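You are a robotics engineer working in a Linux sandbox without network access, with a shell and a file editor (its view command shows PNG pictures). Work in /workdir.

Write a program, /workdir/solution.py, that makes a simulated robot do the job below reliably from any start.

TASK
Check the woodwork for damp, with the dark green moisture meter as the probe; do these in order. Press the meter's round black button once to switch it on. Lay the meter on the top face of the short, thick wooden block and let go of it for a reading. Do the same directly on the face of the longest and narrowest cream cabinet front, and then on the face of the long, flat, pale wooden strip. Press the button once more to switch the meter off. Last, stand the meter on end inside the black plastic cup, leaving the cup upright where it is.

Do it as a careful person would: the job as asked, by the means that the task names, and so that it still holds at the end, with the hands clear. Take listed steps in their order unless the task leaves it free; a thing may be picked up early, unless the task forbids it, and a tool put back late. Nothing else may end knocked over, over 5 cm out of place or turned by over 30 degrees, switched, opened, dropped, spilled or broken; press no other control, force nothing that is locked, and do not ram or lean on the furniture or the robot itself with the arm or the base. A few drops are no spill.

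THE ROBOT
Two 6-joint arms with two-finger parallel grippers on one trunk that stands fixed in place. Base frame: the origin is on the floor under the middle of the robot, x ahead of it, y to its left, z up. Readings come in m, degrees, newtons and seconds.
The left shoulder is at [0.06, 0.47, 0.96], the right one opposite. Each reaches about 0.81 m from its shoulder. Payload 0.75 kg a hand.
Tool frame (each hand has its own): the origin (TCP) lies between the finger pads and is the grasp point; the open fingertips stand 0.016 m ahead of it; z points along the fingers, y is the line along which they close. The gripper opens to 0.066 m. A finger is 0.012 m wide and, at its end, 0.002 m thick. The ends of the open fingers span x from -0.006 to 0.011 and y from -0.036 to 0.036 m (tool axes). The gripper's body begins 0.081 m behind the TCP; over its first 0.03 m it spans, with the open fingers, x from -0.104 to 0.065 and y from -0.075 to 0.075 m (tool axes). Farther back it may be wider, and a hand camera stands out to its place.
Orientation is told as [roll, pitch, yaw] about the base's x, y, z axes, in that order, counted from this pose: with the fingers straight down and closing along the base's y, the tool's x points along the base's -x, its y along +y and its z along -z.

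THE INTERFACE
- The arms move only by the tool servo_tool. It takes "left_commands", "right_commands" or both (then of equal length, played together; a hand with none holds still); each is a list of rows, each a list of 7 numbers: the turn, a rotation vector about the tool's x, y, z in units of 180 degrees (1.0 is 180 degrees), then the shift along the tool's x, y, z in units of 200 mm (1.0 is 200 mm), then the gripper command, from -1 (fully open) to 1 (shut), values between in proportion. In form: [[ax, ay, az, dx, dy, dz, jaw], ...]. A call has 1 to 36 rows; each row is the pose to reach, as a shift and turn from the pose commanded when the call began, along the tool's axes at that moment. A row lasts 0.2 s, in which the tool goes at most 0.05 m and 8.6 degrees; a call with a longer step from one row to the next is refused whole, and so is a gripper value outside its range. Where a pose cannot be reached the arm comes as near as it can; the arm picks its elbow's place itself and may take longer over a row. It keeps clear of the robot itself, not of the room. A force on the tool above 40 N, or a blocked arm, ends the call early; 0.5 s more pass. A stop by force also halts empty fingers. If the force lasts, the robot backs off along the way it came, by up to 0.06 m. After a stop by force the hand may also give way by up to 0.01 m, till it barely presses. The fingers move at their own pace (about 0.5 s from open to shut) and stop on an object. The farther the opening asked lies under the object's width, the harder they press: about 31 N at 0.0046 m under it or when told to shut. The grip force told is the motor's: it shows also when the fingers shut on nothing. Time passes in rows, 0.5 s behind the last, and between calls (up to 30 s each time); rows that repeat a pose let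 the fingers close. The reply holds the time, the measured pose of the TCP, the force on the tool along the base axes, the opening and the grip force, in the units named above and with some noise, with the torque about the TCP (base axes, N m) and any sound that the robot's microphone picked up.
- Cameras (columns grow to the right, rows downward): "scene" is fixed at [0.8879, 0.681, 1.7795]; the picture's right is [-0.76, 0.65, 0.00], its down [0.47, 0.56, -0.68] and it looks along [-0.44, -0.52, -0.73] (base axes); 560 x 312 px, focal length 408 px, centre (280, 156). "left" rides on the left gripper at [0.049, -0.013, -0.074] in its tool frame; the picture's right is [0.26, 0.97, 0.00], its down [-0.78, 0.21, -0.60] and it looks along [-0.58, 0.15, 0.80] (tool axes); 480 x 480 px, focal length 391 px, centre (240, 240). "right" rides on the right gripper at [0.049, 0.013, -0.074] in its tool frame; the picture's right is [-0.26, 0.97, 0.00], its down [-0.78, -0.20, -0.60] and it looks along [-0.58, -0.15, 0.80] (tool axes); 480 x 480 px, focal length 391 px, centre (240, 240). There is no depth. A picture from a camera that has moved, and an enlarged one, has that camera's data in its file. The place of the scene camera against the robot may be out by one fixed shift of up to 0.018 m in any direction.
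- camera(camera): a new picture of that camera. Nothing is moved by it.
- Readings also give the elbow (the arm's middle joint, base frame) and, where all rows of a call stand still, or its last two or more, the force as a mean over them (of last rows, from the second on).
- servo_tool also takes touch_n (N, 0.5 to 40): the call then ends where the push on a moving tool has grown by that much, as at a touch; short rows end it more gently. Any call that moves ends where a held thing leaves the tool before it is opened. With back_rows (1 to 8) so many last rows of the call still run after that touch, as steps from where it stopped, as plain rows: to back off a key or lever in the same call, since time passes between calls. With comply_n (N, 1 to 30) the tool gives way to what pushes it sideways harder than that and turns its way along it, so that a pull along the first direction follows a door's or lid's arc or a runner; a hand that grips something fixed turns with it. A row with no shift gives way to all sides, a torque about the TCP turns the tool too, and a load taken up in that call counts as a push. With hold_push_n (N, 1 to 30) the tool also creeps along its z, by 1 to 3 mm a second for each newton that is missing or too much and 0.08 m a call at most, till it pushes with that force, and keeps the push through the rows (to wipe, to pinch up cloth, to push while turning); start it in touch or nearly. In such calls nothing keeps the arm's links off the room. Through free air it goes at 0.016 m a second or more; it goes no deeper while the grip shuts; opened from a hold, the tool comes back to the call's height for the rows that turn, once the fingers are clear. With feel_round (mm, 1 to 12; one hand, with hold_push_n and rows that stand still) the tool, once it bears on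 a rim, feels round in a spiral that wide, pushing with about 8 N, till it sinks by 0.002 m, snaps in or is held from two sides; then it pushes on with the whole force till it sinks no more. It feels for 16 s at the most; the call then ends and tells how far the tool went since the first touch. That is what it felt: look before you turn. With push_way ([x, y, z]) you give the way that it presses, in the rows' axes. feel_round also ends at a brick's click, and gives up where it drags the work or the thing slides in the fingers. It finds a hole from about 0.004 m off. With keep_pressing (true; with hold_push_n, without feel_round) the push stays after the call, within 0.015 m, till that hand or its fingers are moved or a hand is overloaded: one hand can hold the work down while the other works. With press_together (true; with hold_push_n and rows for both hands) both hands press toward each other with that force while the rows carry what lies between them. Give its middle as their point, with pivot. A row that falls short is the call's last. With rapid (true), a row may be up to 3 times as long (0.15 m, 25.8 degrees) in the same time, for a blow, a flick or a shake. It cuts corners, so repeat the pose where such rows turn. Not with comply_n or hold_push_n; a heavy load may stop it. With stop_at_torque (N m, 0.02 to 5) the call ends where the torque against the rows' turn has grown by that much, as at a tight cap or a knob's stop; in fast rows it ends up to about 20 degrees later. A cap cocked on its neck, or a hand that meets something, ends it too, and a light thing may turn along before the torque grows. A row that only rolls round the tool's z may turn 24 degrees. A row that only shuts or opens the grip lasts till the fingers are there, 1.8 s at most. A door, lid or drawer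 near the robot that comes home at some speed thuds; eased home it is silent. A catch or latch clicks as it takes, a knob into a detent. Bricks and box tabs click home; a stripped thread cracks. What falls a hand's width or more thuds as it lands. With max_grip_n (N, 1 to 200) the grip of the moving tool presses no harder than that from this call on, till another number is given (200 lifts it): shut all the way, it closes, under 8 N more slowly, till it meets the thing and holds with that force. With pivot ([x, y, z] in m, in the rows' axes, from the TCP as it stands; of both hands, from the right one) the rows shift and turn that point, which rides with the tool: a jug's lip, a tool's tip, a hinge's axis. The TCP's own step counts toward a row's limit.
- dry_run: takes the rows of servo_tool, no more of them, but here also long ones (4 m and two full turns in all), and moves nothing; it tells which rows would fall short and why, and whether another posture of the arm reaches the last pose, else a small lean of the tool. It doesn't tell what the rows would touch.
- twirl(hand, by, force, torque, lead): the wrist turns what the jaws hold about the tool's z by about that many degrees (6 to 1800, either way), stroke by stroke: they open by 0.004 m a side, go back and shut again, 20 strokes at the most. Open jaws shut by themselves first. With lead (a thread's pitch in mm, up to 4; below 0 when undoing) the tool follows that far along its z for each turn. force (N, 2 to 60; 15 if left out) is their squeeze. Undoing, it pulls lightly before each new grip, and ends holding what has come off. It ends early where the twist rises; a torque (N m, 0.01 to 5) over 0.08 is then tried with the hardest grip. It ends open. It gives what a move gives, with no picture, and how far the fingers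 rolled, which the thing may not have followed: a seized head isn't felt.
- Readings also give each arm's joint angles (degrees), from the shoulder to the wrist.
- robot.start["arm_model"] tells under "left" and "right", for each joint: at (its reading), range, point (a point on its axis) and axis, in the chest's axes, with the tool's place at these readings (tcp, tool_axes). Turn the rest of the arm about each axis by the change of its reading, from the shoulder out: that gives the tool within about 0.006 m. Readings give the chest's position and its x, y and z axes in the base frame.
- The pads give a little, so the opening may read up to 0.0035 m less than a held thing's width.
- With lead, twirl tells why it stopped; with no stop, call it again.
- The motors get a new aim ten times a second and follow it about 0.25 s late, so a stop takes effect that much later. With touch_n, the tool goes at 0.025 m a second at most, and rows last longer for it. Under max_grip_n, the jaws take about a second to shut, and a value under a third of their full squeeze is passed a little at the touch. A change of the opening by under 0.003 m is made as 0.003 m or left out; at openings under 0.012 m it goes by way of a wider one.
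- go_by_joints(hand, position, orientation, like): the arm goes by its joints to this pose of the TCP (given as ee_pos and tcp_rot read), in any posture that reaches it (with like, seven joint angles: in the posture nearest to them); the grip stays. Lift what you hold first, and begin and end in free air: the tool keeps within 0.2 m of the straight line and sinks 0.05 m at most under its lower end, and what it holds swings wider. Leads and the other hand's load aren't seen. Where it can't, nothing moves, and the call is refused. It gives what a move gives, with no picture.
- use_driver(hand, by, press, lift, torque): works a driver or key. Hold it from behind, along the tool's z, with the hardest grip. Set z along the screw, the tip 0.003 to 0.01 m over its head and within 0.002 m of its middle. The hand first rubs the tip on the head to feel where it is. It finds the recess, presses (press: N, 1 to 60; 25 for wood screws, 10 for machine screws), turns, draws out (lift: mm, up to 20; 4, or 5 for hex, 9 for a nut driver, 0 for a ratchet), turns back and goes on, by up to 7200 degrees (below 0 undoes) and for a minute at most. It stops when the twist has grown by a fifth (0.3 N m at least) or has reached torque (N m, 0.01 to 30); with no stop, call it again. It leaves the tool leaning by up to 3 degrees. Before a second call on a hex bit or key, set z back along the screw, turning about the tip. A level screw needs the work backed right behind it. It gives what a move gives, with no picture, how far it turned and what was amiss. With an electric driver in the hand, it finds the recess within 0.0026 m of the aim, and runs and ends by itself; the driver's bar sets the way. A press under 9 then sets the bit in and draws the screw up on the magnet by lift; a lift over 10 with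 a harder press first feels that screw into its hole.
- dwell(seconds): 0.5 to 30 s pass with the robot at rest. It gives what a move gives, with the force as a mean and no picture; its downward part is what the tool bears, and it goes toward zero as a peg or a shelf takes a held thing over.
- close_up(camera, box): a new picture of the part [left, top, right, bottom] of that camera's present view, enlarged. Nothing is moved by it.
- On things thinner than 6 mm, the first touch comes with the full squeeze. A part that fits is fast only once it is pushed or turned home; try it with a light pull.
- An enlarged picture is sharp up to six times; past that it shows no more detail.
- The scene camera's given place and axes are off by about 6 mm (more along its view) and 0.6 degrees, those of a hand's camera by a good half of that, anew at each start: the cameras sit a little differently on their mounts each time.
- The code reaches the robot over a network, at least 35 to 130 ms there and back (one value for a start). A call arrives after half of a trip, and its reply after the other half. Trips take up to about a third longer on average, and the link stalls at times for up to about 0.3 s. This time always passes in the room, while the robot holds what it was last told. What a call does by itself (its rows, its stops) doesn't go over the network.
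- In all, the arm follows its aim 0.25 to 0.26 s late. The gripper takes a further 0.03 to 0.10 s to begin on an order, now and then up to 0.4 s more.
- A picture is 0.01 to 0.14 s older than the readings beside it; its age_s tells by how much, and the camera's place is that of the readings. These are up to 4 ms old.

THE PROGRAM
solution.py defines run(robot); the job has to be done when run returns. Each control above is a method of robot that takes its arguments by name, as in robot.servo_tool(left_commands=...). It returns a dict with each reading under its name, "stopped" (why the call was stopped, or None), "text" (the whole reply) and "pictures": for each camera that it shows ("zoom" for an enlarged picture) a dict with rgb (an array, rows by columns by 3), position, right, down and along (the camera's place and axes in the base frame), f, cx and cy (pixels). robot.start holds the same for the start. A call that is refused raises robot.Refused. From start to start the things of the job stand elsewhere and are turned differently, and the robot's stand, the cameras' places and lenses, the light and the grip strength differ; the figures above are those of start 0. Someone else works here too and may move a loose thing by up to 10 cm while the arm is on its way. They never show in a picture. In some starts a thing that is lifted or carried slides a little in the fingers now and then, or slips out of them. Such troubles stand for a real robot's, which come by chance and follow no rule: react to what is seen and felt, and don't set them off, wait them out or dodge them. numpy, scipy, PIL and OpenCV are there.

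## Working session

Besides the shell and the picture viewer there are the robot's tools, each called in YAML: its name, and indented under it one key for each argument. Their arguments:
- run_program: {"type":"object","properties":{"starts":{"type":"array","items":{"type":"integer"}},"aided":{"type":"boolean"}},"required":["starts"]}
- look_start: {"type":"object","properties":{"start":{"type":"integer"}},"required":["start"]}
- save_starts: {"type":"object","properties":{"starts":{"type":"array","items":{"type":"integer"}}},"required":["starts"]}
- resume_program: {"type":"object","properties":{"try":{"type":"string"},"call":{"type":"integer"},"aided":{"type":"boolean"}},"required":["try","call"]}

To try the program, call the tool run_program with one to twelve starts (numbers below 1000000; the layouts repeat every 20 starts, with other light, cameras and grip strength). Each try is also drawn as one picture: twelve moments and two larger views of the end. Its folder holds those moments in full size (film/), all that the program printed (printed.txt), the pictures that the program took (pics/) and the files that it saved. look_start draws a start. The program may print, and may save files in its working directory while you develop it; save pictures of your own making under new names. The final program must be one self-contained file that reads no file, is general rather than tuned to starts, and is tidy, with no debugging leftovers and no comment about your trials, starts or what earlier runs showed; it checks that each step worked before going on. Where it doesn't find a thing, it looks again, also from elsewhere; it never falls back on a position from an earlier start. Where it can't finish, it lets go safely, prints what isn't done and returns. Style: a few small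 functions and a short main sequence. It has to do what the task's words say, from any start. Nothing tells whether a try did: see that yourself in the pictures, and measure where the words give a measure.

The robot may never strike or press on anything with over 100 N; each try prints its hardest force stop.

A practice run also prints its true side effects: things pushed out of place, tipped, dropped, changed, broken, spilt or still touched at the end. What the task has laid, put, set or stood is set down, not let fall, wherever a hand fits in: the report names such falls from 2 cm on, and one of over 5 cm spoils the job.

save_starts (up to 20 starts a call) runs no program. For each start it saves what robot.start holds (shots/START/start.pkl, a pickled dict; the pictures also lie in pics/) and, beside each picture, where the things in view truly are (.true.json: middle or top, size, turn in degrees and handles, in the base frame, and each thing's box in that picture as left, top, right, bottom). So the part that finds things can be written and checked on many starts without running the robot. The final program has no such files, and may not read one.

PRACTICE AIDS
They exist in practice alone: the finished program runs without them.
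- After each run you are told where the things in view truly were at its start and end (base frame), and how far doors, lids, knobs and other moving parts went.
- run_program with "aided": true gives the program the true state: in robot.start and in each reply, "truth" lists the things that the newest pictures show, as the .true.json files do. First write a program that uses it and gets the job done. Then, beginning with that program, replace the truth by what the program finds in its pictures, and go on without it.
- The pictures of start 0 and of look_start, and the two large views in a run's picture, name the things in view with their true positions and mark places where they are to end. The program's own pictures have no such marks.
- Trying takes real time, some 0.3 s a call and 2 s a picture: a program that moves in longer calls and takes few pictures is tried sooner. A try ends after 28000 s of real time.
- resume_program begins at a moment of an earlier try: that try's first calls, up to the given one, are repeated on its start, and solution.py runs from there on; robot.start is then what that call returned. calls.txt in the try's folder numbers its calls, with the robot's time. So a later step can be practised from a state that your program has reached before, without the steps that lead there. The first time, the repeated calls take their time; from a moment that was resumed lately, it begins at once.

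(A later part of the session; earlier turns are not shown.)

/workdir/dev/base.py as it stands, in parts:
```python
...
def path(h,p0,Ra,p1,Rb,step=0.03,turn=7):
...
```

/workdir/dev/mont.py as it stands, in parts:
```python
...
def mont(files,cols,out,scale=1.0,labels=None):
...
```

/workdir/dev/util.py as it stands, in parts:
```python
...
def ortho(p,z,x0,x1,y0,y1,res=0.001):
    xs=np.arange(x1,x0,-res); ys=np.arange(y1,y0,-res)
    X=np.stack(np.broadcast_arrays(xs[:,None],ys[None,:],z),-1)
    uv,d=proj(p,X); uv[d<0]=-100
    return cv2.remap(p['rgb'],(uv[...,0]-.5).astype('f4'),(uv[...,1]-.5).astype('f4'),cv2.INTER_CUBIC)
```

run_program:
  starts: [21,22,23,25,28,32,35,39]
  aided: true

```text
start 21: the program ran to its end; ended at 91 s after 56 calls; force stops 0; side effects: none; picture: runs/008_start21/film.png
truly, at the start (base frame, m): moisture meter button middle [0.409, -0.375, 0.889], slid to -0.0 (shut 0.0, open 0.004); moisture meter middle [0.423, -0.377, 0.871], turned -97.0 degrees; glued corner block middle [0.681, -0.377, 0.877], turned -21.0 degrees; narrow cabinet front middle [0.405, 0.078, 0.848], turned 88.0 degrees; maple stile middle [0.418, -0.07, 0.859], turned 89.0 degrees; black plastic cup middle [0.555, -0.279, 0.887], turned 90.0 degrees; right hinge arm middle [0.316, -0.439, 0.89], turned to -0.0 degrees (shut 0.0, open 80.0); hinged cabinet front middle [0.553, -0.635, 0.85], turned 91.0 degrees
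truly, at the end (base frame, m): moisture meter middle [0.423, -0.377, 0.871], turned -97.0 degrees; glued corner block middle [0.681, -0.377, 0.877], turned -21.0 degrees; narrow cabinet front middle [0.405, 0.078, 0.848], turned 88.0 degrees; maple stile middle [0.418, -0.07, 0.859], turned 89.0 degrees; black plastic cup middle [0.555, -0.279, 0.887], turned 90.0 degrees; right hinge arm middle [0.316, -0.439, 0.89], turned to -0.0 degrees (shut 0.0, open 80.0); left hinge arm middle [0.32, -0.82, 0.89], turned to -0.0 degrees (shut 0.0, open 80.0)
truly, parts that move: moisture meter button slides from 0 (shut) to 4 (open) mm: -0 at the start, -0 to -0 on the way, -0 at the end; right hinge arm turns from 0 (shut) to 80 (open) degrees: -0 at the start, -0 to -0 on the way, -0 at the end; left hinge arm turns from 0 (shut) to 80 (open) degrees: -0 at the start, -0 to -0 on the way, -0 at the end

start 22: the program ran to its end; ended at 86 s after 56 calls; force stops 0; side effects: none; picture: runs/008_start22/film.png
truly, at the start (base frame, m): moisture meter button middle [0.599, -0.352, 0.889], slid to -0.0 (shut 0.0, open 0.004); moisture meter middle [0.584, -0.352, 0.871], turned 89.0 degrees; glued corner block middle [0.731, -0.353, 0.877], turned -73.0 degrees; narrow cabinet front middle [0.405, 0.128, 0.848], turned 88.0 degrees; maple stile middle [0.418, -0.019, 0.859], turned 89.0 degrees; black plastic cup middle [0.555, -0.228, 0.887], turned 90.0 degrees; right hinge arm middle [0.317, -0.389, 0.89], turned to -0.0 degrees (shut 0.0, open 80.0); hinged cabinet front middle [0.553, -0.585, 0.85], turned 91.0 degrees; plain cabinet front middle [0.526, -0.605, 0.829], turned 89.0 degrees
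truly, at the end (base frame, m): moisture meter button middle [0.599, -0.352, 0.889], slid to -0.0 (shut 0.0, open 0.004); moisture meter middle [0.584, -0.352, 0.871], turned 89.0 degrees; glued corner block middle [0.731, -0.353, 0.877], turned -73.0 degrees; narrow cabinet front middle [0.405, 0.128, 0.848], turned 88.0 degrees; maple stile middle [0.418, -0.019, 0.859], turned 89.0 degrees; black plastic cup middle [0.555, -0.228, 0.887], turned 90.0 degrees; right hinge arm middle [0.317, -0.389, 0.89], turned to -0.0 degrees (shut 0.0, open 80.0); left hinge arm middle [0.321, -0.77, 0.89], turned to -0.0 degrees (shut 0.0, open 80.0); hinged cabinet front middle [0.553, -0.585, 0.85], turned 91.0 degrees; plain cabinet front middle [0.526, -0.605, 0.829], turned 89.0 degrees
truly, parts that move: moisture meter button slides from 0 (shut) to 4 (open) mm: -0 at the start, -0 to -0 on the way, -0 at the end; right hinge arm turns from 0 (shut) to 80 (open) degrees: -0 at the start, -0 to -0 on the way, -0 at the end; left hinge arm turns from 0 (shut) to 80 (open) degrees: -0 at the start, -0 to -0 on the way, -0 at the end

start 23: the program ran to its end; ended at 89 s after 56 calls; force stops 0; side effects: none; picture: runs/008_start23/film.png
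truly, at the start (base frame, m): moisture meter button middle [0.606, -0.287, 0.889], slid to -0.0 (shut 0.0, open 0.004); moisture meter middle [0.62, -0.289, 0.871], turned -97.0 degrees; glued corner block middle [0.73, -0.3, 0.877], turned -94.0 degrees; narrow cabinet front middle [0.455, 0.178, 0.848], turned 88.0 degrees; maple stile middle [0.468, 0.031, 0.859], turned 89.0 degrees; black plastic cup middle [0.605, -0.178, 0.887], turned 90.0 degrees; left hinge arm middle [0.371, -0.72, 0.89], turned to -0.0 degrees (shut 0.0, open 80.0); short cabinet front middle [0.521, 0.092, 0.829], turned 89.0 degrees
truly, at the end (base frame, m): moisture meter button middle [0.606, -0.287, 0.889], slid to -0.0 (shut 0.0, open 0.004); moisture meter middle [0.62, -0.289, 0.871], turned -97.0 degrees; glued corner block middle [0.73, -0.3, 0.877], turned -94.0 degrees; narrow cabinet front middle [0.455, 0.178, 0.848], turned 88.0 degrees; maple stile middle [0.468, 0.031, 0.859], turned 89.0 degrees; black plastic cup middle [0.605, -0.178, 0.887], turned 90.0 degrees; right hinge arm middle [0.367, -0.339, 0.89], turned to -0.0 degrees (shut 0.0, open 80.0); left hinge arm middle [0.371, -0.72, 0.89], turned to -0.0 degrees (shut 0.0, open 80.0)
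truly, parts that move: moisture meter button slides from 0 (shut) to 4 (open) mm: -0 at the start, -0 to -0 on the way, -0 at the end; left hinge arm turns from 0 (shut) to 80 (open) degrees: -0 at the start, -0 to -0 on the way, -0 at the end; right hinge arm turns from 0 (shut) to 80 (open) degrees: -0 at the start, -0 to -0 on the way, -0 at the end

start 25: the program ran to its end; ended at 94 s after 56 calls; force stops 0; side effects: none; picture: runs/008_start25/film.png
truly, at the start (base frame, m): moisture meter button middle [0.443, -0.235, 0.889], slid to -0.0 (shut 0.0, open 0.004); moisture meter middle [0.456, -0.229, 0.871], turned -65.0 degrees; glued corner block middle [0.663, -0.247, 0.877], turned 124.0 degrees; narrow cabinet front middle [0.455, 0.228, 0.848], turned 88.0 degrees; maple stile middle [0.468, 0.08, 0.859], turned 89.0 degrees; black plastic cup middle [0.605, -0.129, 0.887], turned 90.0 degrees; right hinge arm middle [0.366, -0.289, 0.89], turned to -0.0 degrees (shut 0.0, open 80.0); short cabinet front middle [0.521, 0.142, 0.829], turned 89.0 degrees
truly, at the end (base frame, m): moisture meter button middle [0.443, -0.235, 0.889], slid to -0.0 (shut 0.0, open 0.004); moisture meter middle [0.456, -0.229, 0.871], turned -65.0 degrees; glued corner block middle [0.663, -0.247, 0.877], turned 124.0 degrees; narrow cabinet front middle [0.455, 0.228, 0.848], turned 88.0 degrees; maple stile middle [0.468, 0.08, 0.859], turned 89.0 degrees; black plastic cup middle [0.605, -0.129, 0.887], turned 90.0 degrees; right hinge arm middle [0.366, -0.289, 0.89], turned to -0.0 degrees (shut 0.0, open 80.0); left hinge arm middle [0.37, -0.67, 0.89], turned to -0.0 degrees (shut 0.0, open 80.0)
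truly, parts that move: moisture meter button slides from 0 (shut) to 4 (open) mm: -0 at the start, -0 to -0 on the way, -0 at the end; right hinge arm turns from 0 (shut) to 80 (open) degrees: -0 at the start, -0 to -0 on the way, -0 at the end; left hinge arm turns from 0 (shut) to 80 (open) degrees: -0 at the start, -0 to -0 on the way, -0 at the end

start 28: the program ran to its end; ended at 88 s after 56 calls; force stops 0; side effects: none; picture: runs/008_start28/film.png
truly, at the start (base frame, m): moisture meter button middle [0.399, -0.315, 0.89], slid to -0.0 (shut 0.0, open 0.004); moisture meter middle [0.39, -0.327, 0.873], turned 142.0 degrees; glued corner block middle [0.646, -0.375, 0.877], turned 161.0 degrees; narrow cabinet front middle [0.405, 0.128, 0.848], turned 88.0 degrees; maple stile middle [0.418, -0.02, 0.859], turned 89.0 degrees; black plastic cup middle [0.555, -0.229, 0.887], turned 90.0 degrees; right hinge arm middle [0.316, -0.389, 0.89], turned to -0.0 degrees (shut 0.0, open 80.0)
truly, at the end (base frame, m): moisture meter button middle [0.399, -0.315, 0.89], slid to -0.0 (shut 0.0, open 0.004); moisture meter middle [0.39, -0.327, 0.873], turned 142.0 degrees; glued corner block middle [0.646, -0.375, 0.877], turned 161.0 degrees; narrow cabinet front middle [0.405, 0.128, 0.848], turned 88.0 degrees; maple stile middle [0.418, -0.02, 0.859], turned 89.0 degrees; black plastic cup middle [0.555, -0.229, 0.887], turned 90.0 degrees; right hinge arm middle [0.316, -0.389, 0.89], turned to -0.0 degrees (shut 0.0, open 80.0); left hinge arm middle [0.32, -0.77, 0.89], turned to -0.0 degrees (shut 0.0, open 80.0); hinged cabinet front middle [0.553, -0.585, 0.85], turned 91.0 degrees
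truly, parts that move: moisture meter button slides from 0 (shut) to 4 (open) mm: -0 at the start, -0 to -0 on the way, -0 at the end; right hinge arm turns from 0 (shut) to 80 (open) degrees: -0 at the start, -0 to -0 on the way, -0 at the end; left hinge arm turns from 0 (shut) to 80 (open) degrees: -0 at the start, -0 to -0 on the way, -0 at the end

start 32: the program ran to its end; ended at 94 s after 56 calls; force stops 0; side effects: none; picture: runs/008_start32/film.png
truly, at the start (base frame, m): moisture meter button middle [0.423, -0.27, 0.889], slid to -0.0 (shut 0.0, open 0.004); moisture meter middle [0.409, -0.273, 0.871], turned 103.0 degrees; glued corner block middle [0.723, -0.332, 0.877], turned 4.0 degrees; narrow cabinet front middle [0.405, 0.178, 0.848], turned 88.0 degrees; maple stile middle [0.418, 0.03, 0.859], turned 89.0 degrees; black plastic cup middle [0.555, -0.179, 0.887], turned 90.0 degrees; right hinge arm middle [0.316, -0.339, 0.89], turned to -0.0 degrees (shut 0.0, open 80.0); hinged cabinet front middle [0.553, -0.535, 0.85], turned 91.0 degrees; plain cabinet front middle [0.526, -0.555, 0.829], turned 89.0 degrees
truly, at the end (base frame, m): moisture meter button middle [0.423, -0.27, 0.889], slid to -0.0 (shut 0.0, open 0.004); moisture meter middle [0.409, -0.273, 0.871], turned 103.0 degrees; glued corner block middle [0.723, -0.332, 0.877], turned 4.0 degrees; narrow cabinet front middle [0.405, 0.178, 0.848], turned 88.0 degrees; maple stile middle [0.418, 0.03, 0.859], turned 89.0 degrees; black plastic cup middle [0.555, -0.179, 0.887], turned 90.0 degrees; right hinge arm middle [0.316, -0.339, 0.89], turned to -0.0 degrees (shut 0.0, open 80.0); left hinge arm middle [0.32, -0.72, 0.89], turned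 to -0.0 degrees (shut 0.0, open 80.0); plain cabinet front middle [0.526, -0.555, 0.829], turned 89.0 degrees; hinged cabinet front middle [0.553, -0.535, 0.85], turned 91.0 degrees
truly, parts that move: moisture meter button slides from 0 (shut) to 4 (open) mm: -0 at the start, -0 to -0 on the way, -0 at the end; right hinge arm turns from 0 (shut) to 80 (open) degrees: -0 at the start, -0 to -0 on the way, -0 at the end; left hinge arm turns from 0 (shut) to 80 (open) degrees: -0 at the start, -0 to -0 on the way, -0 at the end

start 35: the program ran to its end; ended at 89 s after 56 calls; force stops 0; side effects: none; picture: runs/008_start35/film.png
truly, at the start (base frame, m): moisture meter button middle [0.4, -0.264, 0.889], slid to -0.0 (shut 0.0, open 0.004); moisture meter middle [0.413, -0.258, 0.871], turned -63.0 degrees; glued corner block middle [0.703, -0.21, 0.877], turned -174.0 degrees; narrow cabinet front middle [0.405, 0.228, 0.848], turned 88.0 degrees; maple stile middle [0.418, 0.081, 0.859], turned 89.0 degrees; black plastic cup middle [0.555, -0.128, 0.887], turned 90.0 degrees; right hinge arm middle [0.317, -0.289, 0.89], turned to -0.0 degrees (shut 0.0, open 80.0); short cabinet front middle [0.471, 0.142, 0.829], turned 89.0 degrees
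truly, at the end (base frame, m): moisture meter middle [0.413, -0.258, 0.871], turned -63.0 degrees; glued corner block middle [0.703, -0.21, 0.877], turned -174.0 degrees; narrow cabinet front middle [0.405, 0.228, 0.848], turned 88.0 degrees; maple stile middle [0.418, 0.081, 0.859], turned 89.0 degrees; black plastic cup middle [0.555, -0.128, 0.887], turned 90.0 degrees; right hinge arm middle [0.317, -0.289, 0.89], turned to -0.0 degrees (shut 0.0, open 80.0); left hinge arm middle [0.321, -0.67, 0.89], turned to -0.0 degrees (shut 0.0, open 80.0); plain cabinet front middle [0.526, -0.505, 0.829], turned 89.0 degrees; hinged cabinet front middle [0.553, -0.485, 0.85], turned 91.0 degrees
truly, parts that move: moisture meter button slides from 0 (shut) to 4 (open) mm: -0 at the start, -0 to -0 on the way, -0 at the end; right hinge arm turns from 0 (shut) to 80 (open) degrees: -0 at the start, -0 to -0 on the way, -0 at the end; left hinge arm turns from 0 (shut) to 80 (open) degrees: -0 at the start, -0 to -0 on the way, -0 at the end

start 39: the program ran to its end; ended at 93 s after 56 calls; force stops 0; side effects: none; picture: runs/008_start39/film.png
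truly, at the start (base frame, m): moisture meter button middle [0.522, -0.256, 0.889], slid to -0.0 (shut 0.0, open 0.004); moisture meter middle [0.536, -0.256, 0.871], turned -90.0 degrees; glued corner block middle [0.754, -0.274, 0.877], turned -171.0 degrees; narrow cabinet front middle [0.405, 0.228, 0.848], turned 88.0 degrees; maple stile middle [0.418, 0.08, 0.859], turned 89.0 degrees; black plastic cup middle [0.555, -0.129, 0.887], turned 90.0 degrees; right hinge arm middle [0.316, -0.289, 0.89], turned to -0.0 degrees (shut 0.0, open 80.0); short cabinet front middle [0.471, 0.142, 0.829], turned 89.0 degrees; hinged cabinet front middle [0.553, -0.485, 0.85], turned 91.0 degrees; plain cabinet front middle [0.526, -0.505, 0.829], turned 89.0 degrees
truly, at the end (base frame, m): moisture meter button middle [0.522, -0.256, 0.889], slid to -0.0 (shut 0.0, open 0.004); moisture meter middle [0.536, -0.256, 0.871], turned -90.0 degrees; glued corner block middle [0.754, -0.274, 0.877], turned -171.0 degrees; narrow cabinet front middle [0.405, 0.228, 0.848], turned 88.0 degrees; maple stile middle [0.418, 0.08, 0.859], turned 89.0 degrees; black plastic cup middle [0.555, -0.129, 0.887], turned 90.0 degrees; right hinge arm middle [0.316, -0.289, 0.89], turned to -0.0 degrees (shut 0.0, open 80.0); left hinge arm middle [0.32, -0.67, 0.89], turned to -0.0 degrees (shut 0.0, open 80.0); plain cabinet front middle [0.526, -0.505, 0.829], turned 89.0 degrees; hinged cabinet front middle [0.553, -0.485, 0.85], turned 91.0 degrees
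truly, parts that move: moisture meter button slides from 0 (shut) to 4 (open) mm: -0 at the start, -0 to -0 on the way, -0 at the end; right hinge arm turns from 0 (shut) to 80 (open) degrees: -0 at the start, -0 to -0 on the way, -0 at the end; left hinge arm turns from 0 (shut) to 80 (open) degrees: -0 at the start, -0 to -0 on the way, -0 at the end
```

```bash
cd /workdir; cat > dev/data.py <<'EOF'
import pickle,json,glob,numpy as np
def truth(s):
    T={}
    for c in ('scene','right','left'):
        for t in json.load(open(f'shots/{s%20}/pics/000_{c}.true.json'))['things']: T.setdefault(t['name'],t)
    return T
class Fake:
    def __init__(s,start): s.start=start
def load(s,run='008'):
    st,L=pickle.load(open(f'runs/{run}_start{s}/log.pkl','rb')); return Fake(st),L
STARTS=[21,22,23,25,28,32,35,39]
EOF
python3 - <<'EOF'
import sys; sys.path.insert(0,'dev')
from data import *; from mont import mont
import cv2
r,L=load(25)
ims=[cv2.cvtColor(list(l['pictures'].values())[0]['rgb'],cv2.COLOR_RGB2BGR) for l in L[1:]]
mx=[np.max(ims[:7],0),np.max(ims[10:],0)]
mont(ims+mx,5,'dev/o.png',.75,labels=range(20))
print([list(l['pictures'].values())[0].keys() for l in L[:1]], list(L[1]['pictures'].values())[0].get('age_s'))
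EOF
```

```text
[dict_keys(['position', 'right', 'down', 'along', 'f', 'cx', 'cy', 'age_s', 'rgb'])] 0.017
```

View /workdir/dev/o.png

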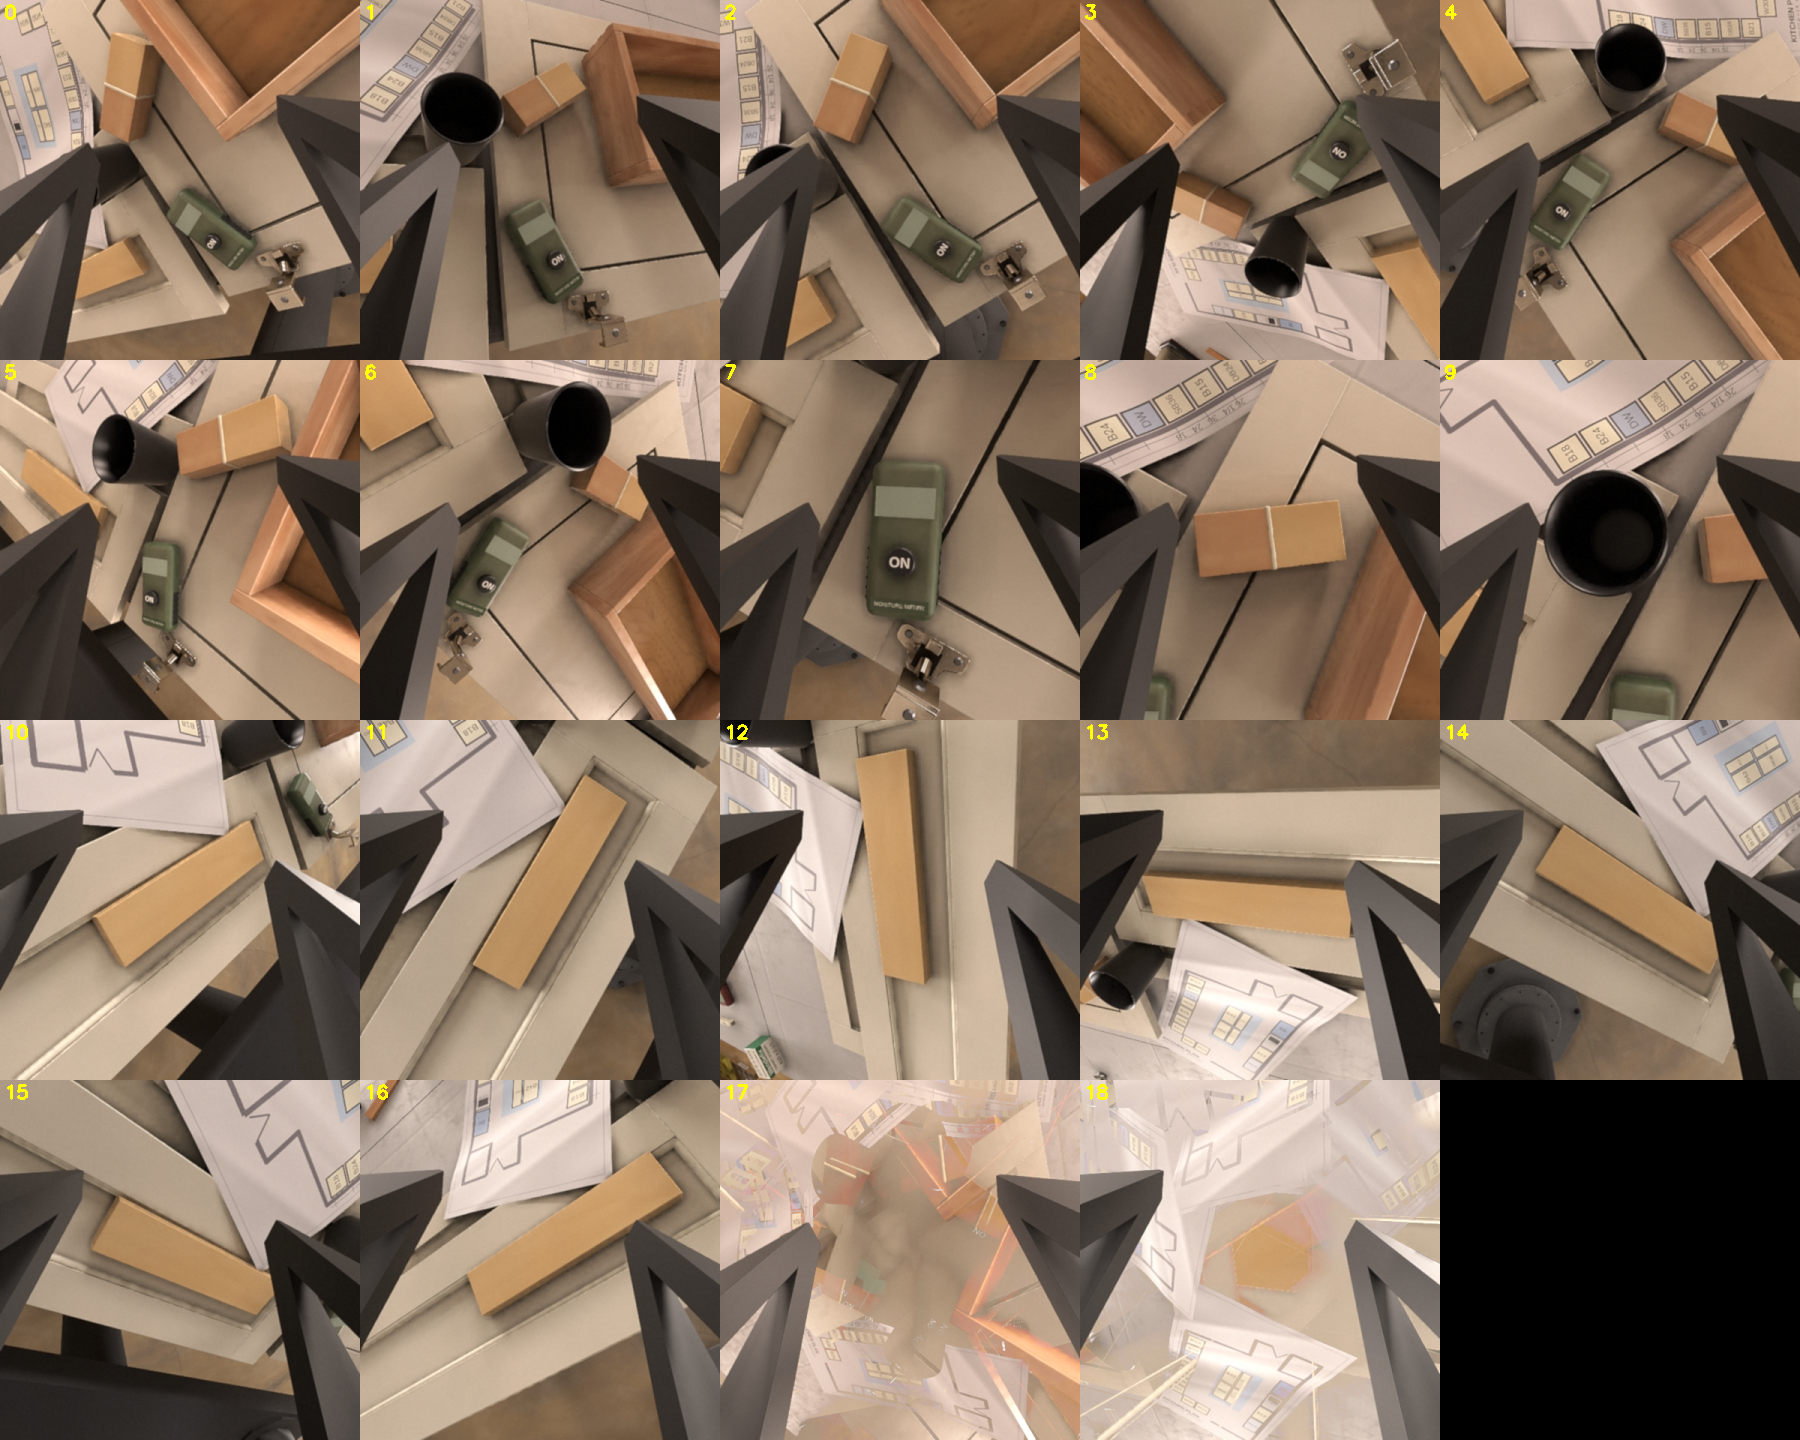

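```bash
cd /workdir; cat > dev/t2.py <<'EOF'
import sys; sys.path.insert(0,'dev')
from data import *; from mont import mont; from util import ortho
import cv2
def tones(rgb):
    lg=np.log(cv2.GaussianBlur(rgb.astype('f4'),(0,0),.8)+8)
    v=lg.mean(2); sel=(v>np.percentile(v,65))&(lg.max(2)<np.log(255))
    ch=lg-v[...,None]
    lg=lg-np.median(lg[sel],0)
    return lg
def classes(rgb):
    r,g,b=tones(rgb).transpose(2,0,1)
    ramp=lambda x,a,b:np.clip((x-a)/(b-a),0,1)
    green=ramp(g-np.maximum(r,b+.03),.0,.08)*ramp(g,0,-.3)
    wood=ramp(r-b,.2,.4)*ramp(g,-1.3,-.9)
    black=ramp(np.maximum(r,g),-.9,-1.3)
    return (np.dstack([black,green,wood])*255).astype('u1')
ims=[]
for s in range(20):
    p=pickle.load(open(f'shots/{s}/start.pkl','rb'))['pictures']['scene']
    q=dict(p,rgb=classes(p['rgb']))
    ims.append(ortho(q,.87,.2,.9,-.6,.4,.003))
mont(ims,5,'dev/o.png',1,labels=range(20))
ims=[]
for s in STARTS:
    r,L=load(s)
    for i in (2,4,8,9,14):
        p=list(L[i]['pictures'].values())[0]; ims.append(classes(p['rgb']))
mont(ims,10,'dev/o2.png',.38)
EOF
python3 dev/t2.py
```

```text
(no output)
```

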